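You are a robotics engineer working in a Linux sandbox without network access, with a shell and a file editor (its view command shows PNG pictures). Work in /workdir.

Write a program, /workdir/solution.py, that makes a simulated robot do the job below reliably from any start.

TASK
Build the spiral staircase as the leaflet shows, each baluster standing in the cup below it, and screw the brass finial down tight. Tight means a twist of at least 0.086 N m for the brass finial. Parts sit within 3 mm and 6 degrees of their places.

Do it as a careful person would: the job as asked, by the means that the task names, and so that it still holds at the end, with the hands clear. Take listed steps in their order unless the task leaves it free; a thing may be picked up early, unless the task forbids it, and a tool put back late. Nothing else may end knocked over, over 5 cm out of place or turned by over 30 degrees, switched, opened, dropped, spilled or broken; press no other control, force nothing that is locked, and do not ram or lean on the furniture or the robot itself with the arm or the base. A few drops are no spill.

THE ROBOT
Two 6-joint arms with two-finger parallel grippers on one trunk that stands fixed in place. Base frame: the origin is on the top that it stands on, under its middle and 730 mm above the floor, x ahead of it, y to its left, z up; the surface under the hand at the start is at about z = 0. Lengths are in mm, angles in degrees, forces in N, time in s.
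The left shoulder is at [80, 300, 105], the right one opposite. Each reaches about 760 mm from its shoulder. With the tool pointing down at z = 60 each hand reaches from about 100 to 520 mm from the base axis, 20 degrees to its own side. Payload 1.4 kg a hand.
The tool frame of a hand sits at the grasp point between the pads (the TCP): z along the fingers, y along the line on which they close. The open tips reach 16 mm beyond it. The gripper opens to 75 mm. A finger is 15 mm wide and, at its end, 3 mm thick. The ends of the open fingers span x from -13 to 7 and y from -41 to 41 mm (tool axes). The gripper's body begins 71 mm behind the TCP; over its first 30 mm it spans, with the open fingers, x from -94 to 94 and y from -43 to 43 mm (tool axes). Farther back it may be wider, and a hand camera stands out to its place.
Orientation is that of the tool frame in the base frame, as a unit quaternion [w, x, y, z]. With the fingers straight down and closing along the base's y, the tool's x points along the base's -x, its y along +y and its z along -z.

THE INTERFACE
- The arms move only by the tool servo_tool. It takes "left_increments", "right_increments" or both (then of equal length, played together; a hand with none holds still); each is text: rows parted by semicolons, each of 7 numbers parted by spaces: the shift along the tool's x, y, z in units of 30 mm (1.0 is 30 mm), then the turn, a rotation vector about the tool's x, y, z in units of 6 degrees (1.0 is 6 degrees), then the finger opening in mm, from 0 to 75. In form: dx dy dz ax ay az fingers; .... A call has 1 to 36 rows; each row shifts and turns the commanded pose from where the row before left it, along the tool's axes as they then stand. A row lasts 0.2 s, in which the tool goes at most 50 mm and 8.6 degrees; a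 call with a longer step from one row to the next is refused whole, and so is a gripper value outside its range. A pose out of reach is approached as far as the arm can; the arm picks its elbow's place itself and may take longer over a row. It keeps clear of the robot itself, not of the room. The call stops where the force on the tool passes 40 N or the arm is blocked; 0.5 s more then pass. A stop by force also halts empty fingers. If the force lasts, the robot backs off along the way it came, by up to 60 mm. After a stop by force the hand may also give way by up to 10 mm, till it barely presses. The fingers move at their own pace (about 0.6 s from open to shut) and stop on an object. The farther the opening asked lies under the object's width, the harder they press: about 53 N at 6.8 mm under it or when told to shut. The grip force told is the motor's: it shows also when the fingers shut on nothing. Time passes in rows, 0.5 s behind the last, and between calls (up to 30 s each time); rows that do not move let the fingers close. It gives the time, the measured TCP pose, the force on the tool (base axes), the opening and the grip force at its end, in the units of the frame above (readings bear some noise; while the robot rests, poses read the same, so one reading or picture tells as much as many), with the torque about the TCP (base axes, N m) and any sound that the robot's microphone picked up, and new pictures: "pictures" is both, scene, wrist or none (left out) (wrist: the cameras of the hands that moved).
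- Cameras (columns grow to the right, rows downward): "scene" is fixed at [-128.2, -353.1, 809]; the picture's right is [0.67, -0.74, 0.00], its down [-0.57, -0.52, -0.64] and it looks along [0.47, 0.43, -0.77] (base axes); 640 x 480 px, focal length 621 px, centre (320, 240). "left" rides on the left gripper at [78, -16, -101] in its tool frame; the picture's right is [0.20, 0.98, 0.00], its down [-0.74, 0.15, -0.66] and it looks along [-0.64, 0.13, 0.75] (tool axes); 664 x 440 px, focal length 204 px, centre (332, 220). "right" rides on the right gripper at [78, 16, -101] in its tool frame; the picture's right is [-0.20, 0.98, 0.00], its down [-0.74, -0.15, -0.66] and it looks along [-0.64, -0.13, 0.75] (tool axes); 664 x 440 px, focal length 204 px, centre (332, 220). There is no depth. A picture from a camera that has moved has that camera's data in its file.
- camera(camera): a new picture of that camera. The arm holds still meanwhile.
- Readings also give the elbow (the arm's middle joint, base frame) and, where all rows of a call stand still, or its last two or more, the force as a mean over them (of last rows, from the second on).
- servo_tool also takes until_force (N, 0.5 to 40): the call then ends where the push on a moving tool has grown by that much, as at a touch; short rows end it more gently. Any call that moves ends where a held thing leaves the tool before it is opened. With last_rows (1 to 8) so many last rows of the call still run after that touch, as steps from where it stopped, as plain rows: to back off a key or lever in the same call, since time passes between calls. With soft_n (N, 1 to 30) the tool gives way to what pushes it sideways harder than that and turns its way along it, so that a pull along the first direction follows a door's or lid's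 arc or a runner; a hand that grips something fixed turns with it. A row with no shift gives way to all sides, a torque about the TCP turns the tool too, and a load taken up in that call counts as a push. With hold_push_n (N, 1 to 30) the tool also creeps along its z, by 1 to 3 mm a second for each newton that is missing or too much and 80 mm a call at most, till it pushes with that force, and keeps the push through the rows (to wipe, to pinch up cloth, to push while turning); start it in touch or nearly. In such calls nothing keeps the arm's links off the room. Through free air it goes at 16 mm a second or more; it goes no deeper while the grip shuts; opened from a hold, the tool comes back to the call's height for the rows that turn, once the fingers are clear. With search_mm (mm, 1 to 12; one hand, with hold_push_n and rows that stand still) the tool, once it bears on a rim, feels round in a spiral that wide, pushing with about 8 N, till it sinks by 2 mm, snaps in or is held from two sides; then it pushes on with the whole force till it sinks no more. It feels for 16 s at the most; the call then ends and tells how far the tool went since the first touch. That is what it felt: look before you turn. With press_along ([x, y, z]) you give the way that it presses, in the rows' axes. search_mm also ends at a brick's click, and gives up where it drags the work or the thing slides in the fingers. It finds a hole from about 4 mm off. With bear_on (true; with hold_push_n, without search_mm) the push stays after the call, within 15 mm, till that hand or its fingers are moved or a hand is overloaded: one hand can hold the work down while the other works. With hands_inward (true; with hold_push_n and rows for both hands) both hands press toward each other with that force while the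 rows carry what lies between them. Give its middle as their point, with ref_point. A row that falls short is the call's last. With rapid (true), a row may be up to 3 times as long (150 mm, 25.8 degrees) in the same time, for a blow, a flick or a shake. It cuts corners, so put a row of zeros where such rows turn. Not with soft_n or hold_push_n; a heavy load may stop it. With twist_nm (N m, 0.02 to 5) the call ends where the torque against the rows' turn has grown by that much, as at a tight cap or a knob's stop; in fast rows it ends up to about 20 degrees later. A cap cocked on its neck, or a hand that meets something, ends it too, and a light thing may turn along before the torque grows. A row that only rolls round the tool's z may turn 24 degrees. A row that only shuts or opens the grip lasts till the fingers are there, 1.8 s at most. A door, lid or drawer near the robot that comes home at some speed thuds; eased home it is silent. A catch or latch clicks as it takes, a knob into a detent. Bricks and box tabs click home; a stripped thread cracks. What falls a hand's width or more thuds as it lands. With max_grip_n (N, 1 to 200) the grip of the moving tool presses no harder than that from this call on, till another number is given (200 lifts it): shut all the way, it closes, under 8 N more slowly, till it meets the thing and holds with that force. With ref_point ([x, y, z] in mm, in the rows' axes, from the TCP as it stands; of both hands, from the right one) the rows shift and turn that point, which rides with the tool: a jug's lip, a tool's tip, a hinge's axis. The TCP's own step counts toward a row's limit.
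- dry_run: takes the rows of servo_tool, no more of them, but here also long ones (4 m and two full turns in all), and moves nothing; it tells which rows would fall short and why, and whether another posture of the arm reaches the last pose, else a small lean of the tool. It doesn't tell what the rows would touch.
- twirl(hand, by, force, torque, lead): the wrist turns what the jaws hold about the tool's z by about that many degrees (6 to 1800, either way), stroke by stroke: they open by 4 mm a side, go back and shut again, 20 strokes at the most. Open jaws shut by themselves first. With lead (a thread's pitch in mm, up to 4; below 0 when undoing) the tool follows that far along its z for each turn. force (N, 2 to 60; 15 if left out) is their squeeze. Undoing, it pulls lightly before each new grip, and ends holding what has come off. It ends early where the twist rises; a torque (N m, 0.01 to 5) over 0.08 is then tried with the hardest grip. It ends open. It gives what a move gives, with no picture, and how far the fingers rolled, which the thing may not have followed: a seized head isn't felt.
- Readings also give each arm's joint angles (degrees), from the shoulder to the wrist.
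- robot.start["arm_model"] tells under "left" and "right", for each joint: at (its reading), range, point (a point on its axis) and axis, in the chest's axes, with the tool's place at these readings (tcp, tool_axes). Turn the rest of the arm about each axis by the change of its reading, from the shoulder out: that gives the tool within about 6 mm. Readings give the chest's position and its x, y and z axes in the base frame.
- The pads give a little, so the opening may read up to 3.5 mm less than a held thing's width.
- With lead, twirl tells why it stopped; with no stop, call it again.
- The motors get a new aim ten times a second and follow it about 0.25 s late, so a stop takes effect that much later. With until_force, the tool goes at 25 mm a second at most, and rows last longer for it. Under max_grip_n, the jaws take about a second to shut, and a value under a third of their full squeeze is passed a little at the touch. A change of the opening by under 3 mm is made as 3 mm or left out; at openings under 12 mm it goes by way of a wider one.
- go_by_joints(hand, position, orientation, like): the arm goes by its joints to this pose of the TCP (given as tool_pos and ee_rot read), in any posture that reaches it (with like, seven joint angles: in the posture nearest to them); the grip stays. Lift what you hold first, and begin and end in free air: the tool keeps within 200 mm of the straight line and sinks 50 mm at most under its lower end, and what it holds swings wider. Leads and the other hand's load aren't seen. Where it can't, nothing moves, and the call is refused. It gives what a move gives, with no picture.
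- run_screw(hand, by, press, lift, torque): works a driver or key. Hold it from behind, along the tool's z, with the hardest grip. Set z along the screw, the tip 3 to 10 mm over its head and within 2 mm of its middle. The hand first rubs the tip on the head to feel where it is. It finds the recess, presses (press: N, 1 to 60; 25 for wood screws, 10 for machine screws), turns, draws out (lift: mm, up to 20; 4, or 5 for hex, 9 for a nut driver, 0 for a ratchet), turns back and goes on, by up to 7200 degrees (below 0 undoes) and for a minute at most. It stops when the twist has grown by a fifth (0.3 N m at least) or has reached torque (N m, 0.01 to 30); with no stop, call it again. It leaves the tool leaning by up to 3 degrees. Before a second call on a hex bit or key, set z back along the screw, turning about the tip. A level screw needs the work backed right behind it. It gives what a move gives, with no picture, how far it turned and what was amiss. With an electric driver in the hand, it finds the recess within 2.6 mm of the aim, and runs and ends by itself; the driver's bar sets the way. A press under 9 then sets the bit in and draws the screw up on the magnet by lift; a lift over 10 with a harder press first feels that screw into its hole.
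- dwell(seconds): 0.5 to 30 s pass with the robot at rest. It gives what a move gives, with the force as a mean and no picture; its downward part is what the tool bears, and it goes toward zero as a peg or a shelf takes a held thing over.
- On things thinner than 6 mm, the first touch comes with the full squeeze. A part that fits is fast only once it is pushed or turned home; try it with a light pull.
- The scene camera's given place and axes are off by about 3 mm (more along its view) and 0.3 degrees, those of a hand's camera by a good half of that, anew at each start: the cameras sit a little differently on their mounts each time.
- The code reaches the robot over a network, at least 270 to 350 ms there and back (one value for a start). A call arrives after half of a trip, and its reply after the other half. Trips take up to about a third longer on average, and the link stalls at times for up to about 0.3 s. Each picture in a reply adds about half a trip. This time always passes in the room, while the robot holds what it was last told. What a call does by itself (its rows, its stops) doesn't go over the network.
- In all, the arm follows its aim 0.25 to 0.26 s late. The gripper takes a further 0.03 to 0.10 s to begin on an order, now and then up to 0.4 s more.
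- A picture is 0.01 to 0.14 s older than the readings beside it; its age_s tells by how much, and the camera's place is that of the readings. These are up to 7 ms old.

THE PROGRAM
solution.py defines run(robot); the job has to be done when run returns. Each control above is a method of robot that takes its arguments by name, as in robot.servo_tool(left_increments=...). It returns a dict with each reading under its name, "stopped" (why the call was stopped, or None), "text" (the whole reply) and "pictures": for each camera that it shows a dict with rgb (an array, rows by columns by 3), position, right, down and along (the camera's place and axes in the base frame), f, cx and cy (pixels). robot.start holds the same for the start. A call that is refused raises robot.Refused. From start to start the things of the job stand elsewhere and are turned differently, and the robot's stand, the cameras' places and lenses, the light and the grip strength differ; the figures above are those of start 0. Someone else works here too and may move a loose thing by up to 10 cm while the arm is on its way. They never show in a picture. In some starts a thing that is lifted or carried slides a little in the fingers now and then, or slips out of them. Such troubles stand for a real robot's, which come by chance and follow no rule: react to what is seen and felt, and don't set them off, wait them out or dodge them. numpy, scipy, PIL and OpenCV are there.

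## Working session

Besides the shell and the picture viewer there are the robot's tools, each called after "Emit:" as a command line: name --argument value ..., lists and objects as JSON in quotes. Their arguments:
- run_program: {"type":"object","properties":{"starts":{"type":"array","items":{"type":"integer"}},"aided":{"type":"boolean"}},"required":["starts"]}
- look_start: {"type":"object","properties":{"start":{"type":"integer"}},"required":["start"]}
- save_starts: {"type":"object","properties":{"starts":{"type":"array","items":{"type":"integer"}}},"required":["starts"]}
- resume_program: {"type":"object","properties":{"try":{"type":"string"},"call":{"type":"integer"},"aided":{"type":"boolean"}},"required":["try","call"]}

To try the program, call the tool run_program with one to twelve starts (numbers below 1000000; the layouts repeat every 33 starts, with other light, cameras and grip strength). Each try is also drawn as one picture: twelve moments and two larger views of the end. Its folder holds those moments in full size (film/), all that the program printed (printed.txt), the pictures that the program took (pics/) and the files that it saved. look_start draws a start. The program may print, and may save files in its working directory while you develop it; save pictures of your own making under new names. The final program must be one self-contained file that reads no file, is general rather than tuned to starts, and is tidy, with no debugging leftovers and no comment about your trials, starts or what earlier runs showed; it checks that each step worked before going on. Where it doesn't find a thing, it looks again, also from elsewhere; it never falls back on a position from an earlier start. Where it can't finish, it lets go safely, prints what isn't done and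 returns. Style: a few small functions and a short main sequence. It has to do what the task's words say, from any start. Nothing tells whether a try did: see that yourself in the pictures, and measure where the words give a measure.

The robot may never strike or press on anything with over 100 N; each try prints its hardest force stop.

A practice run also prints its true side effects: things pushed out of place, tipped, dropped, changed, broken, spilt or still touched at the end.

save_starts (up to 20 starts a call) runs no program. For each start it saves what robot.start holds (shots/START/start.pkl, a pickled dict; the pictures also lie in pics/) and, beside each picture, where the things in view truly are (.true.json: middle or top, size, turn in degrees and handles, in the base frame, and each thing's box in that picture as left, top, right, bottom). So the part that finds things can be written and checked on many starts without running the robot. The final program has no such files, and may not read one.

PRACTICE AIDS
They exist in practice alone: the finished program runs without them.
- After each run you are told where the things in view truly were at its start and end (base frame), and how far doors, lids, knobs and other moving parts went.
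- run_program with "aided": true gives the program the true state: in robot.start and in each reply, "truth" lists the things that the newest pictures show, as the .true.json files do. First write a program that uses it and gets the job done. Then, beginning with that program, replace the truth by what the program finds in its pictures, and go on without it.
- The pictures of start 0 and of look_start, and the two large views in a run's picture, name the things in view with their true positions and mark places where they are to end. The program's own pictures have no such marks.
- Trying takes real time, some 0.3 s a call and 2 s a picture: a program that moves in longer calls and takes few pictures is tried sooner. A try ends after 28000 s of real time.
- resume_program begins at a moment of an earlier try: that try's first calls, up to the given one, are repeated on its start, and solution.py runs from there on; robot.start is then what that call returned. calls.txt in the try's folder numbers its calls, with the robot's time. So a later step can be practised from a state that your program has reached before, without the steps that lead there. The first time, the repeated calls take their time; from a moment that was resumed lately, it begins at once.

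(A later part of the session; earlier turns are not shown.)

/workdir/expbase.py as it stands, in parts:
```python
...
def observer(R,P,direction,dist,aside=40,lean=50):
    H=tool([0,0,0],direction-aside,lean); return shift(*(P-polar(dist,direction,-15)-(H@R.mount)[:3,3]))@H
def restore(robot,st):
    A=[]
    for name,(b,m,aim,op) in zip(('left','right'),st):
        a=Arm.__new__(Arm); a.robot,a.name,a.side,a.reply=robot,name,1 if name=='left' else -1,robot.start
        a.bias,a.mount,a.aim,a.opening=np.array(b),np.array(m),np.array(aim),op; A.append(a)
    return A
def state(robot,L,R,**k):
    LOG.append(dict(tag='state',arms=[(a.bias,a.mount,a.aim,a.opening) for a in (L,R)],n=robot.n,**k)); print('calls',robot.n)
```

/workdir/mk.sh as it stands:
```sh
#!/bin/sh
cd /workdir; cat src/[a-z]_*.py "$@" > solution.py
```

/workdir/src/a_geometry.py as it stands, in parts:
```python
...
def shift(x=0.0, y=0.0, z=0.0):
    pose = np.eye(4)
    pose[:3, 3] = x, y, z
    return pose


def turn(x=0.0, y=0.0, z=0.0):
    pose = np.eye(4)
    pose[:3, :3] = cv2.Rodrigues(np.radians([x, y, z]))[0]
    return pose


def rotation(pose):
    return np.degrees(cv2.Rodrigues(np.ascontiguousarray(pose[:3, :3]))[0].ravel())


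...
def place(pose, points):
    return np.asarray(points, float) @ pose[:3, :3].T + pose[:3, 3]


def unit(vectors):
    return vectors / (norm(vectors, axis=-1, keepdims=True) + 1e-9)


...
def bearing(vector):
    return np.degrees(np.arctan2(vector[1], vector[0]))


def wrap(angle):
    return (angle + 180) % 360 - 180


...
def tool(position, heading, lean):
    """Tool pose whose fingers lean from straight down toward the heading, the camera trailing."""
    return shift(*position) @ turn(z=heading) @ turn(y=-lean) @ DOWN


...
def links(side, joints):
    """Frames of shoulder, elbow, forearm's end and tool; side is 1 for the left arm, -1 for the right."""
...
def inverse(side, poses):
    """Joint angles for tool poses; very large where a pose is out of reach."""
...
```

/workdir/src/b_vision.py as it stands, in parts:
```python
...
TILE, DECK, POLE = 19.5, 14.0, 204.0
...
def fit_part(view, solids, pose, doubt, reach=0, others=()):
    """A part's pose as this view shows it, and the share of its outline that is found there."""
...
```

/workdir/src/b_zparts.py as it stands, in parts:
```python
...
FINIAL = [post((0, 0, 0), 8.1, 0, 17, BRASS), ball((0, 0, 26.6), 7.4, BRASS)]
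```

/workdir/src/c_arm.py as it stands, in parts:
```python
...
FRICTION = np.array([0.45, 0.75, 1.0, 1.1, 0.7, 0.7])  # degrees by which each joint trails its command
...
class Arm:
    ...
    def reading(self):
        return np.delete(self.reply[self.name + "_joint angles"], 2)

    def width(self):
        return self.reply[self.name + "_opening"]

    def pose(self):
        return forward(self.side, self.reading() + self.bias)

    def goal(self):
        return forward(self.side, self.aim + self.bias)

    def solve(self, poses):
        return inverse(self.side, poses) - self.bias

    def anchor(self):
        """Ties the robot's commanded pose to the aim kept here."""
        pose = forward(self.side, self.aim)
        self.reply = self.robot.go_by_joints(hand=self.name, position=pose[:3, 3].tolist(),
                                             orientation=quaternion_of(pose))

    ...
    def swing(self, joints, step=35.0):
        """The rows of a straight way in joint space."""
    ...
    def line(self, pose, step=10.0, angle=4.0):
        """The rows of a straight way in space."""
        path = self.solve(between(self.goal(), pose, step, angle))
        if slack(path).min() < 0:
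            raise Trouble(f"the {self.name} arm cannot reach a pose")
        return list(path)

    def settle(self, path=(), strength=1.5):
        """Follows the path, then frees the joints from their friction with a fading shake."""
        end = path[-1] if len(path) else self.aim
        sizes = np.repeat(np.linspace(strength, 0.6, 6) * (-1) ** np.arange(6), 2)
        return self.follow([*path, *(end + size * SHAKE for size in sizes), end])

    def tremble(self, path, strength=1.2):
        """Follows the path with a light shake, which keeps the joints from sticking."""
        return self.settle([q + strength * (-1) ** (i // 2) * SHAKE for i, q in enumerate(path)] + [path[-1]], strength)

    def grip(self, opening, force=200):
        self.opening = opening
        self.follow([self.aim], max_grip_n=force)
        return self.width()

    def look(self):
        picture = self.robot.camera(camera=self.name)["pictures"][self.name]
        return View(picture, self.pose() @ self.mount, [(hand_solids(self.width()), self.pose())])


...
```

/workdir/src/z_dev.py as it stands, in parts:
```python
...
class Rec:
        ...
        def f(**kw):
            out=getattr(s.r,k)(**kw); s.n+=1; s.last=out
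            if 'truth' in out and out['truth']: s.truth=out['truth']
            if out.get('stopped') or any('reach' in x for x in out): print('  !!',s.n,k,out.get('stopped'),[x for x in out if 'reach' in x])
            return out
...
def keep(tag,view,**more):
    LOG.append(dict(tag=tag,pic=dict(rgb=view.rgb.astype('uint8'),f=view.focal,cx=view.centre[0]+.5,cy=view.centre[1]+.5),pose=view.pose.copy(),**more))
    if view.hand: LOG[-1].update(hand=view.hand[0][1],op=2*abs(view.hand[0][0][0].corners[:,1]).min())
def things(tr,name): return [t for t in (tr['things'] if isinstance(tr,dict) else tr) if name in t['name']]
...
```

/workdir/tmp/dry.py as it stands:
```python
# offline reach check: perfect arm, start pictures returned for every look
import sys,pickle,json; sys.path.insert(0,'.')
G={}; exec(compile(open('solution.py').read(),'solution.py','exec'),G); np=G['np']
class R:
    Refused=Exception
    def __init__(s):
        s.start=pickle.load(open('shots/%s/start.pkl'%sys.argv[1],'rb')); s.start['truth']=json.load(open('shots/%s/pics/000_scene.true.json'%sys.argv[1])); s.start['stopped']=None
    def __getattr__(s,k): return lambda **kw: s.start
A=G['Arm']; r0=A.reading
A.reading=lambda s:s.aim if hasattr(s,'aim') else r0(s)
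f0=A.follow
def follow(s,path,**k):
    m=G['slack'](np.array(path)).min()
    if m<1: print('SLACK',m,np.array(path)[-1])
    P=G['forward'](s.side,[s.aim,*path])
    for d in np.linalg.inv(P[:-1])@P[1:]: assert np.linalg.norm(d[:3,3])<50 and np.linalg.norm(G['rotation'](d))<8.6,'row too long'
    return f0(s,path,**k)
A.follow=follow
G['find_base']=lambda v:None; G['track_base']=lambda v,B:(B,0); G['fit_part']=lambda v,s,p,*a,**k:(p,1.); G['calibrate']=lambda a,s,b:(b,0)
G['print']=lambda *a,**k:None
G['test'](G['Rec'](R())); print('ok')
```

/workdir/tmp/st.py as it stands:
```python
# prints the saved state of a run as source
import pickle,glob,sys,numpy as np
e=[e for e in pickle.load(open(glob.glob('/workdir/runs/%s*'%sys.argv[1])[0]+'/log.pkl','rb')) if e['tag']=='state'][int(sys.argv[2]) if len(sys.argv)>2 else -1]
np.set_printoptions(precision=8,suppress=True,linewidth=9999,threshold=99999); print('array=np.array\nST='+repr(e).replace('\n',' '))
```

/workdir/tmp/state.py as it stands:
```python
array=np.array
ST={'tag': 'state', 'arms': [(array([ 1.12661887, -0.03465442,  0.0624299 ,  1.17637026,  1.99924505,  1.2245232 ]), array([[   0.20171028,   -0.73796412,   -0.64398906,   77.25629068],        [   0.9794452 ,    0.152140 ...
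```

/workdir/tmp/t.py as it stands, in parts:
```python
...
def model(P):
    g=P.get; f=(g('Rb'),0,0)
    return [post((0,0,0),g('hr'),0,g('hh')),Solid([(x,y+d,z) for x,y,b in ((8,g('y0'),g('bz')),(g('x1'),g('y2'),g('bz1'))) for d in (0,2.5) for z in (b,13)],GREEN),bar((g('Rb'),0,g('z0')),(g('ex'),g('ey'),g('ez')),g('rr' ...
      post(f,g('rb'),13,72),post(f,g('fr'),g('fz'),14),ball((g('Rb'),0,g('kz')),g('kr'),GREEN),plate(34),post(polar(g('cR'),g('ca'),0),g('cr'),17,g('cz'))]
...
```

Emit:
resume_program --try "016_start26" --call 43 --aided true

```text
start 26: the program ran to its end; ended at 140 s after 19 calls; force stops 0; side effects: stair finial is still touched; picture: runs/017_start26/film.png
truly, at the start (base frame, mm): tiled stair base middle [304.0, 113.0, 109.0], turned -167.0 degrees; stair tread middle [220.0, -32.0, 42.0], turned -90.0 degrees; stair tread middle [153.0, -132.0, 36.0], turned 105.0 degrees; stair tread middle [102.0, 5.0, 35.0], turned 130.0 degrees; stair tread middle [303.0, -116.0, 42.0], turned -99.0 degrees; stair tread middle [404.0, -32.0, 42.0], turned -90.0 degrees; stair tread middle [424.0, -140.0, 41.0], turned 13.0 degrees; stair tread middle [399.0, 297.0, 35.0], turned -104.0 degrees; stair landing middle [66.0, 143.0, 33.0], turned 88.0 degrees; pole sleeve middle [192.0, 120.0, 33.0], turned -90.0 degrees; newel post middle [192.0, 70.0, 39.0], turned -90.0 degrees; brass finial middle [221.0, 364.0, 9.0], turned 67.0 degrees; glazed side panel middle [383.0, -294.0, 45.0], turned -90.0 degrees; glazed side panel middle [421.0, -294.0, 45.0], turned -90.0 degrees; glazed roof panel middle [302.0, -282.0, 9.0], turned -90.0 degrees; staircase leaflet middle [570.0, 193.0, 133.0], turned -91.0 degrees
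truly, at the end (base frame, mm): tiled stair base middle [304.0, 113.0, 109.0], turned -167.0 degrees; stair tread middle [220.0, -32.0, 42.0], turned -90.0 degrees; stair tread middle [153.0, -132.0, 36.0], turned 105.0 degrees; stair tread middle [102.0, 5.0, 35.0], turned 130.0 degrees; stair tread middle [303.0, -116.0, 42.0], turned -99.0 degrees; stair tread middle [404.0, -32.0, 42.0], turned -90.0 degrees; stair tread middle [424.0, -140.0, 41.0], turned 13.0 degrees; stair tread middle [399.0, 297.0, 35.0], turned -104.0 degrees; stair landing middle [66.0, 143.0, 33.0], turned 88.0 degrees; pole sleeve middle [192.0, 120.0, 33.0], turned -90.0 degrees; newel post middle [192.0, 70.0, 39.0], turned -90.0 degrees; brass finial middle [304.0, 113.0, 229.0], turned 81.0 degrees; staircase leaflet middle [570.0, 193.0, 133.0], turned -91.0 degrees; glazed side panel middle [421.0, -294.0, 45.0], turned -90.0 degrees; glazed side panel middle [383.0, -294.0, 45.0], turned -90.0 degrees; glazed roof panel middle [302.0, -282.0, 9.0], turned -90.0 degrees
   topl share 0.96 0.70 lat 0.85 tilt 0.7 pole [-8.34  4.45  2.93] part [ 4.16 -2.13  2.01]
   topr share 0.89 0.68 lat 2.49 tilt 1.3 pole [-1.33  1.43 -0.62] part [-5.4   5.91 -4.17]
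d [ 2.51 -2.5   0.  ] tilt [1.62 1.3  0.  ] lag [-0.61  0.41 -5.76]
   topl share 0.98 0.62 lat -0.11 tilt 0.0 pole [-6.71  3.64  1.56] part [ 5.23 -2.72  2.81]
   topr share 0.88 0.68 lat -0.65 tilt 0.5 pole [-1.33  2.17 -0.  ] part [-5.12  6.69 -5.26]
d [-0.65  0.53  0.  ] tilt [0.33 0.53 0.  ] lag [-0.83  0.81 -2.79]
   topl share 0.91 0.62 lat -0.35 tilt 0.9 pole [-2.72  0.84  0.  ] part [ 0.45 -0.18  0.16]
   topr share 0.96 0.59 lat 0.58 tilt -0.5 pole [-1.35  1.93 -0.  ] part [-4.83  6.01 -4.93]
d [0.58 0.06 0.  ] tilt [ 0.81 -0.46  0.  ] lag [ 0.36  0.04 -5.45]
hover z 216.1 lag [ 0.36  0.04 -5.45] w 16.2 [([304.0, 113.0, 229.0], 125.0, 0), ([304.0, 113.0, 109.0], -167.0, 0)] []
down z 215.6 lag [ 0.49  0.41 -2.16] w 16.2 [([304.0, 113.0, 229.0], 125.0, 0), ([304.0, 113.0, 109.0], -167.0, 0)] []
down z 216.3 lag [0.49 0.41 2.38] w 16.2 [([304.0, 113.0, 229.0], 124.0, 0), ([304.0, 113.0, 109.0], -167.0, 0)] []
down z 216.4 lag [ 1.02 -0.43  6.27] w 16.2 [([304.0, 112.0, 229.0], 123.0, 0), ([304.0, 112.0, 109.0], -167.0, 0)] []
turned z 213.7 lag [-4.34 -2.77  3.57] w 16.2 [([304.0, 113.0, 229.0], 81.0, 0), ([304.0, 113.0, 109.0], -167.0, 0)] []
calls 19
real s 49
```

```bash
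cd /workdir; tail -3 runs/017*/calls.txt; cat > exp10.py <<'E'
def test(robot):
    L,R=restore(robot,ST['arms']); base,held,axis=ST['base'],ST['held'],ST['axis']; P=place(base,[0,0,POLE]); out=bearing(P-[60,300,0])
    def tell(tag):
        v=R.look(); keep(tag,v,T=L.pose()@held); r=L.reply
        print(tag,'at',(L.pose()@held)[:3,3],'lag',(L.pose()-L.goal())[:3,3],'%.1f'%rotation(L.pose()@inv(L.goal()))[2],'w',L.width(),'tz',r['left_ft_torque'][2],[(t['centre'],t['yaw'],t['tilt']) for n in ('finial','base') for t in things(robot.truth,n)],[k for k in r if 'sound' in k or 'hear' in k or 'micro' in k])
    R.follow(R.swing(R.solve(observer(R,P,105,230))))
    at=lambda a,z: shift(axis[0],axis[1],z)@turn(z=out+a)@tool([0,0,10],0,75)@shift(z=-7)
    arc=lambda a,b,z: list(L.solve([at(x,z) for x in np.linspace(a,b,int(abs(a-b)/7)+2)[1:]]))
    L.grip(36); L.follow(L.line(at(-40,218))); a=-40
    for i in range(14):
        L.settle(arc(a,50,218)); L.grip(0,15); L.tremble(arc(50,-50,216)); a=-50; tell(i); L.grip(36)
    state(robot,L,R,base=base,held=held,axis=axis)
E
python3 tmp/st.py 017 > tmp/state.py; ./mk.sh expbase.py tmp/state.py exp10.py; python3 tmp/dry.py 26
```

```text
60 134.2 s camera
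61 139.4 s servo_tool
62 139.7 s camera
ok
```

Emit:
resume_program --try "017_start26" --call 62 --aided true

```text
start 26: the program ran to its end; ended at 149 s after 6 calls; force stops 0; side effects: stair finial is still touched; picture: runs/018_start26/film.png
truly, at the start (base frame, mm): tiled stair base middle [304.0, 113.0, 109.0], turned -167.0 degrees; stair tread middle [220.0, -32.0, 42.0], turned -90.0 degrees; stair tread middle [153.0, -132.0, 36.0], turned 105.0 degrees; stair tread middle [102.0, 5.0, 35.0], turned 130.0 degrees; stair tread middle [303.0, -116.0, 42.0], turned -99.0 degrees; stair tread middle [404.0, -32.0, 42.0], turned -90.0 degrees; stair tread middle [424.0, -140.0, 41.0], turned 13.0 degrees; stair tread middle [399.0, 297.0, 35.0], turned -104.0 degrees; stair landing middle [66.0, 143.0, 33.0], turned 88.0 degrees; pole sleeve middle [192.0, 120.0, 33.0], turned -90.0 degrees; newel post middle [192.0, 70.0, 39.0], turned -90.0 degrees; brass finial middle [221.0, 364.0, 9.0], turned 67.0 degrees; glazed side panel middle [383.0, -294.0, 45.0], turned -90.0 degrees; glazed side panel middle [421.0, -294.0, 45.0], turned -90.0 degrees; glazed roof panel middle [302.0, -282.0, 9.0], turned -90.0 degrees; staircase leaflet middle [570.0, 193.0, 133.0], turned -91.0 degrees
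truly, at the end (base frame, mm): tiled stair base middle [304.0, 113.0, 109.0], turned -167.0 degrees; stair tread middle [220.0, -32.0, 42.0], turned -90.0 degrees; stair tread middle [153.0, -132.0, 36.0], turned 105.0 degrees; stair tread middle [102.0, 5.0, 35.0], turned 130.0 degrees; stair tread middle [303.0, -116.0, 42.0], turned -99.0 degrees; stair tread middle [404.0, -32.0, 42.0], turned -90.0 degrees; stair tread middle [424.0, -140.0, 41.0], turned 13.0 degrees; stair tread middle [399.0, 297.0, 35.0], turned -104.0 degrees; stair landing middle [66.0, 143.0, 33.0], turned 88.0 degrees; pole sleeve middle [192.0, 120.0, 33.0], turned -90.0 degrees; newel post middle [192.0, 70.0, 39.0], turned -90.0 degrees; brass finial middle [304.0, 113.0, 229.0], turned 84.0 degrees; staircase leaflet middle [570.0, 193.0, 133.0], turned -91.0 degrees; glazed side panel middle [421.0, -294.0, 45.0], turned -90.0 degrees; glazed side panel middle [383.0, -294.0, 45.0], turned -90.0 degrees; glazed roof panel middle [302.0, -282.0, 9.0], turned -90.0 degrees
  !! 4 servo_tool stopped in row 9 (left hand): the arm was blocked (forearm on something outside); the commanded pose is now the measured one []
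Traceback (most recent call last):
  File "solution.py", line 569, in run
    try: test(Rec(robot))
         ~~~~^^^^^^^^^^^^
  File "solution.py", line 643, in test
    L.settle(arc(a,50,218)); L.grip(0,15); L.tremble(arc(50,-50,216)); a=-50; tell(i); L.grip(36)
                                           ~~~~~~~~~^^^^^^^^^^^^^^^^^
  File "solution.py", line 520, in tremble
    return self.settle([q + strength * (-1) ** (i // 2) * SHAKE for i, q in enumerate(path)] + [path[-1]], strength)
           ~~~~~~~~~~~^^^^^^^^^^^^^^^^^^^^^^^^^^^^^^^^^^^^^^^^^^^^^^^^^^^^^^^^^^^^^^^^^^^^^^^^^^^^^^^^^^^^^^^^^^^^^^
  File "solution.py", line 516, in settle
    return self.follow([*path, *(end + size * SHAKE for size in sizes), end])
           ~~~~~~~~~~~^^^^^^^^^^^^^^^^^^^^^^^^^^^^^^^^^^^^^^^^^^^^^^^^^^^^^^^
  File "solution.py", line 489, in follow
    self.reply = self.robot.servo_tool(**{self.name + "_increments": text}, **options)
                 ~~~~~~~~~~~~~~~~~~~~~^^^^^^^^^^^^^^^^^^^^^^^^^^^^^^^^^^^^^^^^^^^^^^^^
  File "solution.py", line 558, in f
    out=getattr(s.r,k)(**kw); s.n+=1; s.last=out
Refused: row 1 steps farther than a row can; nothing moved
real s 7
```

```bash
cd /workdir; python3 - <<'E'
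exec(open('dev.py').read()); exec(open('tmp/state.py').read())
axis=ST['axis']; out=bearing(axis-[60,300,0])
at=lambda a,z: shift(axis[0],axis[1],z)@turn(z=out+a)@tool([0,0,10],0,75)@shift(z=-7)
for a in (-55,-40,-20,0,5,10,15,22,50):
    q=inverse(1,at(a,218)); print(a,q,[f[:3,3] for f in links(1,q)[1:3]])
E
sed -i 's/arc(a,50,218)/arc(a,3,218)/; s/arc(50,-50,216)); a=-50/arc(3,-57,216)); a=-57/; s/range(14)/range(20)/' exp10.py;  ./mk.sh expbase.py tmp/state.py exp10.py; python3 tmp/dry.py 26
```

```text
-55 [  8.55  -8.24 107.66  61.65  15.88 -70.38] [array([ 42.38, 302.65, 366.28]), array([291.1 , 265.26, 385.36])]
-40 [ 10.91 -25.67 126.09  24.43  26.93 -31.83] [array([-32.67, 317.87, 342.94]), array([214.58, 270.19, 357.64])]
-20 [ 20.53 -38.88 136.13  11.47  53.74 -11.33] [array([-76.46, 351.09, 310.52]), array([158.25, 263.21, 339.11])]
0 [ 38.28 -43.99 138.72  10.26  90.    -0.  ] [array([-68.23, 401.19, 294.95]), array([127.33, 246.86, 334.51])]
5 [ 43.2  -43.65 138.57  10.29  99.58   2.59] [array([-58.25, 411.05, 296.03]), array([123.44, 240.42, 334.78])]
10 [ 47.91 -42.65 138.11  10.42 108.94   5.27] [array([-46.48, 417.9 , 299.17]), array([120.81, 232.67, 335.6 ])]
15 [ 52.23 -41.04 137.31  10.76 117.87   8.15] [array([-33.92, 421.21, 304.12]), array([119.26, 223.52, 337.02])]
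22 [ 57.4  -37.88 135.55  11.91 129.43  12.73] [array([-16.56, 419.69, 313.39]), array([118.59, 208.4 , 340.15])]
50 [ 67.58 -15.29 115.3   45.27 161.65  53.86] [array([ 41.07, 345.88, 359.65]), array([137.08, 113.21, 376.18])]
ok
```

Emit:
resume_program --try "017_start26" --call 62 --aided true

```text
start 26: the program ran to its end; ended at 440 s after 103 calls; force stops 0; side effects: none; picture: runs/019_start26/film.png
truly, at the start (base frame, mm): tiled stair base middle [304.0, 113.0, 109.0], turned -167.0 degrees; stair tread middle [220.0, -32.0, 42.0], turned -90.0 degrees; stair tread middle [153.0, -132.0, 36.0], turned 105.0 degrees; stair tread middle [102.0, 5.0, 35.0], turned 130.0 degrees; stair tread middle [303.0, -116.0, 42.0], turned -99.0 degrees; stair tread middle [404.0, -32.0, 42.0], turned -90.0 degrees; stair tread middle [424.0, -140.0, 41.0], turned 13.0 degrees; stair tread middle [399.0, 297.0, 35.0], turned -104.0 degrees; stair landing middle [66.0, 143.0, 33.0], turned 88.0 degrees; pole sleeve middle [192.0, 120.0, 33.0], turned -90.0 degrees; newel post middle [192.0, 70.0, 39.0], turned -90.0 degrees; brass finial middle [221.0, 364.0, 9.0], turned 67.0 degrees; glazed side panel middle [383.0, -294.0, 45.0], turned -90.0 degrees; glazed side panel middle [421.0, -294.0, 45.0], turned -90.0 degrees; glazed roof panel middle [302.0, -282.0, 9.0], turned -90.0 degrees; staircase leaflet middle [570.0, 193.0, 133.0], turned -91.0 degrees
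truly, at the end (base frame, mm): tiled stair base middle [308.0, 125.0, 109.0], turned -175.0 degrees; stair tread middle [220.0, -32.0, 42.0], turned -90.0 degrees; stair tread middle [153.0, -132.0, 36.0], turned 105.0 degrees; stair tread middle [102.0, 5.0, 35.0], turned 130.0 degrees; stair tread middle [303.0, -116.0, 42.0], turned -99.0 degrees; stair tread middle [404.0, -32.0, 42.0], turned -90.0 degrees; stair tread middle [424.0, -140.0, 41.0], turned 13.0 degrees; stair tread middle [399.0, 297.0, 35.0], turned -104.0 degrees; stair landing middle [66.0, 143.0, 33.0], turned 88.0 degrees; pole sleeve middle [192.0, 120.0, 33.0], turned -90.0 degrees; newel post middle [192.0, 70.0, 39.0], turned -90.0 degrees; brass finial middle [308.0, 125.0, 226.0], turned 134.0 degrees; staircase leaflet middle [570.0, 193.0, 133.0], turned -91.0 degrees; glazed side panel middle [421.0, -294.0, 45.0], turned -90.0 degrees; glazed side panel middle [383.0, -294.0, 45.0], turned -90.0 degrees; glazed roof panel middle [302.0, -282.0, 9.0], turned -90.0 degrees
.56] lag [-5.98 -1.16 -1.53] -0.4 w 16.2 tz 0.0 [([306.0, 119.0, 228.0], -112.0, 0), ([306.0, 119.0, 109.0], -171.0, 0)] []
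4 at [298.82  97.7  213.15] lag [-5.15  0.4  -2.81] -0.1 w 16.2 tz 0.0 [([307.0, 120.0, 228.0], -160.0, 0), ([306.0, 120.0, 109.0], -172.0, 0)] []
5 at [298.64  97.52 213.8 ] lag [-5.36  0.3  -2.27] -0.1 w 16.2 tz -0.01 [([307.0, 120.0, 228.0], 159.0, 0), ([307.0, 120.0, 109.0], -172.0, 0)] []
6 at [299.33  98.61 212.57] lag [-4.71  1.31 -3.38] -0.1 w 16.2 tz 0.02 [([307.0, 121.0, 228.0], 108.0, 0), ([307.0, 121.0, 109.0], -172.0, 0)] []
7 at [299.29  97.96 213.78] lag [-4.67  0.68 -2.2 ] -0.2 w 16.2 tz -0.01 [([307.0, 121.0, 228.0], 69.0, 0), ([307.0, 121.0, 109.0], -173.0, 0)] []
8 at [299.73  99.01 214.39] lag [-4.36  1.72 -1.57] 0.1 w 16.2 tz 0.01 [([308.0, 121.0, 228.0], 19.0, 0), ([308.0, 121.0, 109.0], -173.0, 0)] []
9 at [299.33  97.85 213.63] lag [-4.6   0.51 -2.29] -0.3 w 15.8 tz 0.03 [([308.0, 122.0, 228.0], -21.0, 0), ([308.0, 122.0, 109.0], -173.0, 0)] []
10 at [299.58  98.42 214.18] lag [-4.53  1.15 -1.79] -0.2 w 15.8 tz 0.06 [([308.0, 122.0, 227.0], -68.0, 0), ([308.0, 122.0, 109.0], -173.0, 0)] []
11 at [299.44  99.75 219.3 ] lag [-4.71  2.6   3.17] 0.2 w 14.4 tz 0.04 [([308.0, 122.0, 227.0], -131.0, 0), ([308.0, 122.0, 109.0], -173.0, 0)] []
12 at [298.04  95.71 217.63] lag [-5.98 -1.39  1.42] -0.7 w 14.0 tz -0.02 [([307.0, 123.0, 227.0], 174.0, 0), ([307.0, 123.0, 109.0], -174.0, 0)] []
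13 at [298.63 100.38 218.77] lag [-5.42  3.16  2.71] 0.2 w 14.4 tz 0.04 [([307.0, 124.0, 227.0], 122.0, 0), ([307.0, 124.0, 109.0], -174.0, 0)] []
14 at [298.66 100.84 218.74] lag [-5.46  3.63  2.69] 0.3 w 14.4 tz 0.05 [([307.0, 124.0, 227.0], 61.0, 0), ([307.0, 124.0, 109.0], -174.0, 0)] []
15 at [298.82  98.89 218.01] lag [-5.22  1.73  1.87] 0.1 w 14.0 tz 0.02 [([307.0, 124.0, 227.0], 12.0, 0), ([307.0, 124.0, 109.0], -175.0, 0)] []
16 at [299.07 100.84 218.34] lag [-4.97  3.56  2.37] 0.2 w 14.0 tz 0.01 [([307.0, 124.0, 226.0], -48.0, 0), ([307.0, 124.0, 109.0], -175.0, 0)] []
17 at [298.83 100.85 217.96] lag [-5.28  3.58  1.98] 0.4 w 14.4 tz 0.01 [([308.0, 125.0, 226.0], -105.0, 0), ([308.0, 125.0, 109.0], -175.0, 0)] []
18 at [298.96 101.15 218.17] lag [-5.19  3.9   2.17] 0.3 w 14.4 tz 0.01 [([308.0, 125.0, 226.0], -165.0, 0), ([308.0, 125.0, 109.0], -175.0, 0)] []
19 at [299.46 101.43 218.06] lag [-4.67  4.14  2.12] 0.3 w 14.4 tz 0.01 [([308.0, 125.0, 226.0], 134.0, 0), ([308.0, 125.0, 109.0], -175.0, 0)] []
calls 103
real s 254
```

```bash
cd /workdir
tail -1 runs/019*/calls.txt; cat > exp11.py <<'E'
def test(robot):
    L,R=restore(robot,ST['arms']); base,held,axis=ST['base'],ST['held'],ST['axis']+[-3,14,0]; P=place(base,[0,0,POLE]); out=bearing(P-[60,300,0])
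    def tell(tag):
        v=R.look(); keep(tag,v,T=L.pose()@held); r=L.reply
        print(tag,'lag',(L.pose()-L.goal())[:3,3],'%.1f'%rotation(L.pose()@inv(L.goal()))[2],'w',L.width(),'tz',r['left_ft_torque'][2],[(t['centre'],t['yaw']) for n in ('finial','base') for t in things(robot.truth,n)],[k for k in r if 'sound' in k or 'hear' in k or 'micro' in k])
    at=lambda a,z: shift(axis[0],axis[1],z)@turn(z=out+a)@tool([0,0,10],0,75)@shift(z=-7)
    arc=lambda a,b,z: list(L.solve([at(x,z) for x in np.linspace(a,b,int(abs(a-b)/7)+2)[1:]]))
    L.grip(50); L.follow(L.line(at(-57,212))); a=-57; N=[];D=[]
    for b in (-57,0):
        L.settle(arc(a,b,212)); a=b; v=L.look(); T,sh=fit_part(v,FINIAL,shift(axis[0],axis[1],210),[5,5,5,.3,.3,.3],14); keep('axis',v,T=T)
        n=unit(np.cross(T[:3,3]-v.eye,[0,0,1])); N.append(n[:2]); D.append(n@T[:3,3]); print(T[:3,3],sh,(L.pose()-L.goal())[:3,3])
    axis[:2]=np.linalg.solve(N,D); print('axis',axis); L.grip(34)
    for i in range(22):
        L.settle(arc(a,2,212-i/7)); L.grip(0,20); L.tremble(arc(2,-57,210-i/7)); a=-57; tell(i); L.grip(34)
    state(robot,L,R,base=base,held=held,axis=axis)
E
python3 tmp/st.py 019 > tmp/state.py; ./mk.sh expbase.py tmp/state.py exp11.py; python3 tmp/dry.py 26
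```

```text
165 439.8 s servo_tool
ok
```

Emit:
resume_program --try "019_start26" --call 165 --aided true

```text
start 26: the program ran to its end; ended at 765 s after 117 calls; force stops 0; side effects: none; picture: runs/020_start26/film.png
truly, at the start (base frame, mm): tiled stair base middle [304.0, 113.0, 109.0], turned -167.0 degrees; stair tread middle [220.0, -32.0, 42.0], turned -90.0 degrees; stair tread middle [153.0, -132.0, 36.0], turned 105.0 degrees; stair tread middle [102.0, 5.0, 35.0], turned 130.0 degrees; stair tread middle [303.0, -116.0, 42.0], turned -99.0 degrees; stair tread middle [404.0, -32.0, 42.0], turned -90.0 degrees; stair tread middle [424.0, -140.0, 41.0], turned 13.0 degrees; stair tread middle [399.0, 297.0, 35.0], turned -104.0 degrees; stair landing middle [66.0, 143.0, 33.0], turned 88.0 degrees; pole sleeve middle [192.0, 120.0, 33.0], turned -90.0 degrees; newel post middle [192.0, 70.0, 39.0], turned -90.0 degrees; brass finial middle [221.0, 364.0, 9.0], turned 67.0 degrees; glazed side panel middle [383.0, -294.0, 45.0], turned -90.0 degrees; glazed side panel middle [421.0, -294.0, 45.0], turned -90.0 degrees; glazed roof panel middle [302.0, -282.0, 9.0], turned -90.0 degrees; staircase leaflet middle [570.0, 193.0, 133.0], turned -91.0 degrees
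truly, at the end (base frame, mm): tiled stair base middle [309.0, 127.0, 109.0], turned -177.0 degrees; stair tread middle [220.0, -32.0, 42.0], turned -90.0 degrees; stair tread middle [153.0, -132.0, 36.0], turned 105.0 degrees; stair tread middle [102.0, 5.0, 35.0], turned 130.0 degrees; stair tread middle [303.0, -116.0, 42.0], turned -99.0 degrees; stair tread middle [404.0, -32.0, 42.0], turned -90.0 degrees; stair tread middle [424.0, -140.0, 41.0], turned 13.0 degrees; stair tread middle [399.0, 297.0, 35.0], turned -104.0 degrees; stair landing middle [66.0, 143.0, 33.0], turned 88.0 degrees; pole sleeve middle [192.0, 120.0, 33.0], turned -90.0 degrees; newel post middle [192.0, 70.0, 39.0], turned -90.0 degrees; brass finial middle [309.0, 127.0, 223.0], turned -163.0 degrees; staircase leaflet middle [570.0, 193.0, 133.0], turned -91.0 degrees; glazed side panel middle [421.0, -294.0, 45.0], turned -90.0 degrees; glazed side panel middle [383.0, -294.0, 45.0], turned -90.0 degrees; glazed roof panel middle [302.0, -282.0, 9.0], turned -90.0 degrees
5.0, 226.0], 69.0), ([308.0, 125.0, 109.0], -175.0)] []
1 lag [1.4  2.32 0.41] 0.1 w 16.6 tz -0.01 [([308.0, 125.0, 226.0], 18.0), ([308.0, 125.0, 109.0], -175.0)] []
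2 lag [ 1.31  2.46 -0.47] 0.0 w 16.6 tz 0.0 [([308.0, 125.0, 225.0], -26.0), ([308.0, 125.0, 109.0], -176.0)] []
3 lag [ 1.28  1.72 -0.31] -0.0 w 16.6 tz 0.01 [([308.0, 125.0, 225.0], -75.0), ([308.0, 125.0, 109.0], -176.0)] []
4 lag [ 1.02  2.2  -2.16] -0.2 w 16.6 tz -0.02 [([308.0, 125.0, 225.0], -117.0), ([308.0, 125.0, 109.0], -176.0)] []
5 lag [ 1.31  2.18 -1.65] -0.1 w 16.6 tz 0.04 [([308.0, 125.0, 225.0], -164.0), ([308.0, 125.0, 109.0], -176.0)] []
6 lag [ 1.25  1.88 -3.74] -0.4 w 16.6 tz -0.01 [([308.0, 125.0, 225.0], 153.0), ([308.0, 125.0, 109.0], -176.0)] []
7 lag [ 1.05  1.44 -0.46] -0.0 w 16.6 tz 0.06 [([308.0, 125.0, 225.0], 105.0), ([308.0, 125.0, 109.0], -176.0)] []
8 lag [ 1.24  2.02 -1.44] 0.0 w 16.6 tz 0.05 [([308.0, 125.0, 225.0], 64.0), ([308.0, 125.0, 109.0], -176.0)] []
9 lag [ 1.41  2.04 -3.36] -0.0 w 16.6 tz 0.02 [([308.0, 126.0, 225.0], 16.0), ([308.0, 126.0, 109.0], -176.0)] []
10 lag [ 1.47  2.31 -1.7 ] 0.1 w 16.6 tz 0.01 [([308.0, 126.0, 225.0], -25.0), ([308.0, 126.0, 109.0], -176.0)] []
11 lag [ 1.6   2.46 -3.82] -0.2 w 16.6 tz 0.05 [([309.0, 126.0, 224.0], -74.0), ([309.0, 126.0, 109.0], -177.0)] []
12 lag [ 1.38  2.93 -5.22] -0.3 w 16.6 tz 0.04 [([308.0, 126.0, 224.0], -116.0), ([308.0, 126.0, 109.0], -177.0)] []
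13 lag [ 2.07  2.9  -3.93] -0.1 w 16.6 tz -0.02 [([309.0, 127.0, 224.0], -164.0), ([309.0, 127.0, 109.0], -177.0)] []
14 lag [ 1.74  2.79 -5.69] -0.2 w 16.6 tz 0.03 [([309.0, 127.0, 224.0], 153.0), ([309.0, 127.0, 109.0], -177.0)] []
15 lag [ 2.01  2.88 -3.72] 0.0 w 16.6 tz 0.01 [([309.0, 127.0, 224.0], 106.0), ([309.0, 127.0, 109.0], -177.0)] []
16 lag [ 2.33  1.83 -4.52] -0.3 w 16.6 tz 0.0 [([309.0, 127.0, 224.0], 63.0), ([309.0, 127.0, 109.0], -177.0)] []
17 lag [ 1.74  2.16 -5.03] -0.2 w 16.6 tz 0.06 [([309.0, 127.0, 224.0], 16.0), ([309.0, 127.0, 109.0], -177.0)] []
18 lag [ 1.91  1.41 -4.1 ] -0.0 w 16.6 tz 0.04 [([309.0, 127.0, 224.0], -26.0), ([309.0, 127.0, 109.0], -177.0)] []
19 lag [ 2.59  2.44 -4.88] -0.1 w 16.6 tz -0.01 [([309.0, 127.0, 223.0], -72.0), ([309.0, 127.0, 109.0], -177.0)] []
20 lag [ 1.93  2.33 -5.32] -0.1 w 16.6 tz 0.05 [([309.0, 127.0, 223.0], -116.0), ([309.0, 127.0, 109.0], -177.0)] []
21 lag [ 2.54  2.14 -4.81] 0.0 w 16.9 tz -0.03 [([309.0, 127.0, 223.0], -163.0), ([309.0, 127.0, 109.0], -177.0)] []
calls 117
real s 272
```

```bash
cd /workdir; head -12 runs/020*/printed.txt
```

```text
[300.75 118.42 209.46] 0.6097560975609756 [2.7  3.06 1.83]
[307.57 120.54 212.52] 0.6428571428571429 [ 0.76  2.38 -0.64]
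axis [300.74 124.53 216.41]
0 lag [1.36 1.71 1.75] 0.0 w 16.6 tz -0.05 [([308.0, 125.0, 226.0], 69.0), ([308.0, 125.0, 109.0], -175.0)] []
1 lag [1.4  2.32 0.41] 0.1 w 16.6 tz -0.01 [([308.0, 125.0, 226.0], 18.0), ([308.0, 125.0, 109.0], -175.0)] []
2 lag [ 1.31  2.46 -0.47] 0.0 w 16.6 tz 0.0 [([308.0, 125.0, 225.0], -26.0), ([308.0, 125.0, 109.0], -176.0)] []
3 lag [ 1.28  1.72 -0.31] -0.0 w 16.6 tz 0.01 [([308.0, 125.0, 225.0], -75.0), ([308.0, 125.0, 109.0], -176.0)] []
4 lag [ 1.02  2.2  -2.16] -0.2 w 16.6 tz -0.02 [([308.0, 125.0, 225.0], -117.0), ([308.0, 125.0, 109.0], -176.0)] []
5 lag [ 1.31  2.18 -1.65] -0.1 w 16.6 tz 0.04 [([308.0, 125.0, 225.0], -164.0), ([308.0, 125.0, 109.0], -176.0)] []
6 lag [ 1.25  1.88 -3.74] -0.4 w 16.6 tz -0.01 [([308.0, 125.0, 225.0], 153.0), ([308.0, 125.0, 109.0], -176.0)] []
7 lag [ 1.05  1.44 -0.46] -0.0 w 16.6 tz 0.06 [([308.0, 125.0, 225.0], 105.0), ([308.0, 125.0, 109.0], -176.0)] []
8 lag [ 1.24  2.02 -1.44] 0.0 w 16.6 tz 0.05 [([308.0, 125.0, 225.0], 64.0), ([308.0, 125.0, 109.0], -176.0)] []
```

```bash
cd /workdir; tail -1 runs/020*/calls.txt; cat > exp12.py <<'E'
def test(robot):
    L,R=restore(robot,ST['arms']); base,held,axis=ST['base'],ST['held'],ST['axis']+[2,2,0]; P=place(base,[0,0,POLE]); out=bearing(ST['base'][:3,3]-[60,300,0])
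    def tell(tag):
        r=L.reply; v=R.look(); keep(tag,v,T=L.pose()@held)
        print(tag,'lag',(L.pose()-L.goal())[:3,3],'dq',L.reading()-L.aim,'%.1f'%rotation(L.pose()@inv(L.goal()))[2],'w',L.width(),'tz',r['left_ft_torque'][2],[(t['centre'],t['yaw']) for n in ('finial','base') for t in things(robot.truth,n)],[k for k in r if not k.startswith(('left','right','chest','time','text','stopped','pictures'))])
    at=lambda a,z: shift(axis[0],axis[1],z)@turn(z=out+a)@tool([0,0,10],0,75)@shift(z=-7)
    arc=lambda a,b,z: list(L.solve([at(x,z) for x in np.linspace(a,b,int(abs(a-b)/7)+2)[1:]])); a=-57
    for i in range(5):
        L.settle(arc(a,2,210)); L.grip(0,20); L.tremble(arc(2,-27,206)); tell(i);  L.tremble(arc(-27,-57,206)); a=-57; tell(i); L.grip(34)
    state(robot,L,R,base=base,held=held,axis=axis)
E
python3 tmp/st.py 020 > tmp/state.py; ./mk.sh expbase.py tmp/state.py exp12.py; python3 tmp/dry.py 26
```

```text
282 765.0 s servo_tool
ok
```

Emit:
resume_program --try "020_start26" --call 282 --aided true

```text
start 26: the program ran to its end; ended at 858 s after 35 calls; force stops 0; side effects: stair finial is still touched; picture: runs/021_start26/film.png
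truly, at the start (base frame, mm): tiled stair base middle [304.0, 113.0, 109.0], turned -167.0 degrees; stair tread middle [220.0, -32.0, 42.0], turned -90.0 degrees; stair tread middle [153.0, -132.0, 36.0], turned 105.0 degrees; stair tread middle [102.0, 5.0, 35.0], turned 130.0 degrees; stair tread middle [303.0, -116.0, 42.0], turned -99.0 degrees; stair tread middle [404.0, -32.0, 42.0], turned -90.0 degrees; stair tread middle [424.0, -140.0, 41.0], turned 13.0 degrees; stair tread middle [399.0, 297.0, 35.0], turned -104.0 degrees; stair landing middle [66.0, 143.0, 33.0], turned 88.0 degrees; pole sleeve middle [192.0, 120.0, 33.0], turned -90.0 degrees; newel post middle [192.0, 70.0, 39.0], turned -90.0 degrees; brass finial middle [221.0, 364.0, 9.0], turned 67.0 degrees; glazed side panel middle [383.0, -294.0, 45.0], turned -90.0 degrees; glazed side panel middle [421.0, -294.0, 45.0], turned -90.0 degrees; glazed roof panel middle [302.0, -282.0, 9.0], turned -90.0 degrees; staircase leaflet middle [570.0, 193.0, 133.0], turned -91.0 degrees
truly, at the end (base frame, mm): tiled stair base middle [301.0, 138.0, 109.0], turned 175.0 degrees; stair tread middle [220.0, -32.0, 42.0], turned -90.0 degrees; stair tread middle [153.0, -132.0, 36.0], turned 105.0 degrees; stair tread middle [102.0, 5.0, 35.0], turned 130.0 degrees; stair tread middle [303.0, -116.0, 42.0], turned -99.0 degrees; stair tread middle [404.0, -32.0, 42.0], turned -90.0 degrees; stair tread middle [424.0, -140.0, 41.0], turned 13.0 degrees; stair tread middle [399.0, 297.0, 35.0], turned -104.0 degrees; stair landing middle [66.0, 143.0, 33.0], turned 88.0 degrees; pole sleeve middle [192.0, 120.0, 33.0], turned -90.0 degrees; newel post middle [192.0, 70.0, 39.0], turned -90.0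 degrees; brass finial middle [301.0, 138.0, 223.0], turned 108.0 degrees; staircase leaflet middle [570.0, 193.0, 133.0], turned -91.0 degrees; glazed side panel middle [421.0, -294.0, 45.0], turned -90.0 degrees; glazed side panel middle [383.0, -294.0, 45.0], turned -90.0 degrees; glazed roof panel middle [302.0, -282.0, 9.0], turned -90.0 degrees
0 lag [ 2.04 -0.01 -3.5 ] dq [-0.11  1.19 -0.43  0.62 -0.26 -0.79] -0.3 w 16.6 tz -0.07 [([309.0, 127.0, 223.0], -177.0), ([309.0, 127.0, 109.0], -177.0)] ['truth']
0 lag [ 0.69  0.51 -4.46] dq [ 0.19  0.97 -0.43  0.79  0.95 -0.73] -0.5 w 16.6 tz -0.02 [([309.0, 128.0, 223.0], 154.0), ([309.0, 128.0, 109.0], -178.0)] ['truth']
1 lag [ 2.42 -0.44 -2.37] dq [-0.01  1.19 -0.53  0.42 -0.16 -0.59] -0.3 w 16.6 tz -0.06 [([309.0, 128.0, 223.0], 136.0), ([309.0, 128.0, 109.0], -178.0)] ['truth']
1 lag [ 0.11 -0.2  -3.15] dq [ 0.19  0.97 -0.43  0.89  0.45 -0.23] -0.3 w 16.9 tz 0.02 [([309.0, 128.0, 223.0], 115.0), ([309.0, 128.0, 109.0], -178.0)] ['truth']
2 lag [ 1.25 -0.23 -4.12] dq [-0.01  1.09 -0.33  0.72 -0.16 -0.59] -0.3 w 17.3 tz 0.01 [([307.0, 129.0, 223.0], 114.0), ([307.0, 129.0, 109.0], -179.0)] ['truth']
2 lag [-2.47 -0.13 -5.29] dq [ 0.39  0.67  0.07  0.89  0.95 -0.23] -0.5 w 16.9 tz 0.07 [([306.0, 131.0, 223.0], 113.0), ([306.0, 131.0, 109.0], -180.0)] ['truth']
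3 lag [ 1.19 -1.01 -3.95] dq [ 0.19  1.19 -0.43  0.72 -0.06 -0.49] -0.4 w 17.3 tz 0.07 [([306.0, 131.0, 223.0], 112.0), ([306.0, 131.0, 109.0], 180.0)] ['truth']
3 lag [-3.91 -1.66 -3.87] dq [ 0.59  0.77 -0.03  1.39  0.45 -0.23] -0.7 w 16.6 tz -0.06 [([305.0, 134.0, 223.0], 111.0), ([304.0, 134.0, 110.0], 178.0)] ['truth']
4 lag [ 0.55 -0.82 -3.78] dq [ 0.09  0.89 -0.13  0.42 -0.26 -0.49] -0.5 w 16.6 tz 0.12 [([303.0, 135.0, 223.0], 110.0), ([303.0, 135.0, 109.0], 177.0)] ['truth']
4 lag [-5.29 -2.87 -3.6 ] dq [0.79 0.57 0.27 0.99 0.15 0.77] -0.6 w 15.8 tz 0.06 [([304.0, 138.0, 224.0], 108.0), ([302.0, 138.0, 110.0], 175.0)] ['truth']
calls 35
real s 85
```

```bash
cd /workdir; sed -n 294,298p runs/021*/calls.txt; cat > exp13.py <<'E'
def test(robot):
    L,R=restore(robot,ST['arms']); base,held,axis=ST['base'],ST['held'],ST['axis']+[2,2,0]; P=place(base,[0,0,POLE]); out=bearing(ST['base'][:3,3]-[60,300,0])
    def tell(tag):
        r=L.reply; v=R.look(); keep(tag,v,T=L.pose()@held)
        print(tag,'lag',(L.pose()-L.goal())[:3,3],'%.1f'%rotation(L.pose()@inv(L.goal()))[2],'w',L.width(),r['left_gripper_force'],'t',r['left_ft_torque'],r['left_contact_force'],[(t['centre'][:2],t['yaw']) for n in ('finial','base') for t in things(robot.truth,n)],[r[k] for k in r if not k.startswith(('left','right','chest','time','text','stopped','pictures','truth'))])
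    at=lambda a,z: shift(axis[0],axis[1],z)@turn(z=out+a)@tool([0,0,10],0,75)@shift(z=-7)
    arc=lambda a,b,z: list(L.solve([at(x,z) for x in np.linspace(a,b,int(abs(a-b)/7)+2)[1:]])); a=-57
    L.aim=L.solve(at(-57,206)); axis=axis+[1,1,0]
    L.settle(arc(a,2,211)); tell('open'); L.grip(0,200); L.settle([L.solve(at(2,207))]); tell('shut'); a=2
    for i in range(8):
        L.tremble(arc(a,a-7,207)); a-=7; tell(a)
    L.grip(34); L.settle(); tell('open')
    state(robot,L,R,base=base,held=held,axis=axis)
E
./mk.sh expbase.py tmp/state.py exp13.py; python3 tmp/dry.py 26
```

```text
294 800.4 s servo_tool
295 800.7 s camera
296 802.1 s servo_tool
297 807.3 s servo_tool
298 809.3 s servo_tool
ok
```

Emit:
resume_program --try "021_start26" --call 296 --aided true

```text
start 26: the program ran to its end; ended at 854 s after 24 calls; force stops 0; side effects: none; picture: runs/022_start26/film.png
truly, at the start (base frame, mm): tiled stair base middle [304.0, 113.0, 109.0], turned -167.0 degrees; stair tread middle [220.0, -32.0, 42.0], turned -90.0 degrees; stair tread middle [153.0, -132.0, 36.0], turned 105.0 degrees; stair tread middle [102.0, 5.0, 35.0], turned 130.0 degrees; stair tread middle [303.0, -116.0, 42.0], turned -99.0 degrees; stair tread middle [404.0, -32.0, 42.0], turned -90.0 degrees; stair tread middle [424.0, -140.0, 41.0], turned 13.0 degrees; stair tread middle [399.0, 297.0, 35.0], turned -104.0 degrees; stair landing middle [66.0, 143.0, 33.0], turned 88.0 degrees; pole sleeve middle [192.0, 120.0, 33.0], turned -90.0 degrees; newel post middle [192.0, 70.0, 39.0], turned -90.0 degrees; brass finial middle [221.0, 364.0, 9.0], turned 67.0 degrees; glazed side panel middle [383.0, -294.0, 45.0], turned -90.0 degrees; glazed side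 panel middle [421.0, -294.0, 45.0], turned -90.0 degrees; glazed roof panel middle [302.0, -282.0, 9.0], turned -90.0 degrees; staircase leaflet middle [570.0, 193.0, 133.0], turned -91.0 degrees
truly, at the end (base frame, mm): tiled stair base middle [307.0, 132.0, 109.0], turned 179.0 degrees; stair tread middle [220.0, -32.0, 42.0], turned -90.0 degrees; stair tread middle [153.0, -132.0, 36.0], turned 105.0 degrees; stair tread middle [102.0, 5.0, 35.0], turned 130.0 degrees; stair tread middle [303.0, -116.0, 42.0], turned -99.0 degrees; stair tread middle [404.0, -32.0, 42.0], turned -90.0 degrees; stair tread middle [424.0, -140.0, 41.0], turned 13.0 degrees; stair tread middle [399.0, 297.0, 35.0], turned -104.0 degrees; stair landing middle [66.0, 143.0, 33.0], turned 88.0 degrees; pole sleeve middle [192.0, 120.0, 33.0], turned -90.0 degrees; newel post middle [192.0, 70.0, 39.0], turned -90.0 degrees; brass finial middle [307.0, 132.0, 223.0], turned 112.0 degrees; staircase leaflet middle [570.0, 193.0, 133.0], turned -91.0 degrees; glazed side panel middle [421.0, -294.0, 45.0], turned -90.0 degrees; glazed side panel middle [383.0, -294.0, 45.0], turned -90.0 degrees; glazed roof panel middle [302.0, -282.0, 9.0], turned -90.0 degrees
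open lag [ 3.46  2.   -3.08] 0.2 w 33.8 0.2 t [0.01, -0.01, 0.0] [-0.3, 0.5, -1.7] [([309.0, 128.0], 115.0), ([309.0, 128.0], -178.0)] []
shut lag [ 2.18 -0.03  0.12] -0.6 w 16.6 52.1 t [0.02, 0.03, 0.01] [-2.3, -2.1, 0.2] [([309.0, 128.0], 115.0), ([309.0, 128.0], -178.0)] []
-5 lag [ 2.27 -1.46 -0.3 ] -0.4 w 16.2 51.9 t [-0.02, 0.06, 0.03] [1.0, -0.3, 0.0] [([309.0, 128.0], 115.0), ([309.0, 128.0], -178.0)] []
-12 lag [ 1.78 -0.62 -0.76] -0.4 w 16.2 52.7 t [0.0, 0.0, 0.19] [-1.8, -1.2, 0.6] [([307.0, 129.0], 114.0), ([307.0, 129.0], -179.0)] []
-19 lag [ 1.56 -0.48 -0.37] -0.3 w 16.6 52.0 t [0.06, -0.05, 0.22] [-0.6, -2.8, -0.2] [([307.0, 130.0], 113.0), ([307.0, 130.0], -179.0)] []
-26 lag [ 0.8  -0.92 -1.32] -0.6 w 16.9 52.2 t [0.08, 0.02, 0.11] [-0.2, -1.5, 0.3] [([306.0, 130.0], 113.0), ([306.0, 130.0], -180.0)] []
-33 lag [-0.08 -1.73 -1.74] -0.8 w 16.9 52.3 t [0.02, -0.03, 0.08] [-1.4, -3.6, 0.3] [([306.0, 130.0], 113.0), ([306.0, 130.0], -180.0)] []
-40 lag [-0.84 -1.12 -2.1 ] -0.7 w 16.6 52.4 t [0.13, 0.01, -0.03] [-1.3, -1.8, 1.4] [([306.0, 130.0], 113.0), ([306.0, 130.0], -180.0)] []
-47 lag [-1.17 -0.57 -2.59] -0.5 w 16.2 51.8 t [0.13, -0.16, 0.06] [-1.9, 0.0, 1.1] [([307.0, 130.0], 113.0), ([306.0, 130.0], -180.0)] []
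-54 lag [-1.78  0.35 -1.96] -0.3 w 16.2 51.9 t [0.1, -0.16, 0.1] [0.5, 2.0, 1.8] [([307.0, 132.0], 112.0), ([307.0, 132.0], 179.0)] []
open lag [ 5.01  1.86 -3.71] 0.1 w 34.2 0.0 t [0.0, 0.01, -0.01] [2.0, 1.7, 0.3] [([307.0, 132.0], 112.0), ([307.0, 132.0], 179.0)] []
calls 24
real s 58
```

```bash
cd /workdir; cat > exp14.py <<'E'
def test(robot):
    L,R=restore(robot,ST['arms']); base,held,axis=ST['base'],ST['held'],ST['axis']+[2,2,0]; out=bearing(ST['base'][:3,3]-[60,300,0])
    def tell(tag,pic=False):
        r=L.reply
        if pic: v=R.look(); print('     ',[(t['centre'][:2],t['yaw']) for n in ('finial','base') for t in things(robot.truth,n)])
        print(tag,'lag',(L.pose()-L.goal())[:3,3],'%.1f'%rotation(L.pose()@inv(L.goal()))[2],'t',r['left_ft_torque'],r['left_contact_force'])
    at=lambda a,z: shift(axis[0],axis[1],z)@turn(z=out+a)@tool([0,0,10],0,75)@shift(z=-7)
    arc=lambda a,b,z: list(L.solve([at(x,z) for x in np.linspace(a,b,int(abs(a-b)/5)+2)[1:]])); a=-57
    def ahead(path):
        d=np.gradient(np.array([L.aim,*path]),axis=0)[1:]; return list(path+np.clip(d/.3,-1,1)*FRICTION*.8)
    L.aim=L.solve(at(-57,206)); axis=axis+[1,1,0]
    for f in (0,200,20):
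        L.settle(arc(a,2,211)); a=2
        if f: L.grip(0,f)
        for i in range(3):
            L.follow(ahead(np.array(arc(a,a-15,209)))); a-=15; tell('grip %d %d'%(f,a),i==2)
        L.grip(34)
    for f,tw in ((0,.05),(200,.09),(200,.15),(200,.3)):
        L.settle(arc(a,2,211)); a=2
        if f: L.grip(0,f)
        L.follow(ahead(np.array(arc(a,-43,209))),twist_nm=tw); a=wrap(bearing(L.pose()[:3,2])-out); tell('tw %d %.2f %d'%(f,tw,a),True)
        L.grip(34); L.anchor()
E
./mk.sh expbase.py tmp/state.py exp14.py; python3 tmp/dry.py 26
```

```text
ok
```

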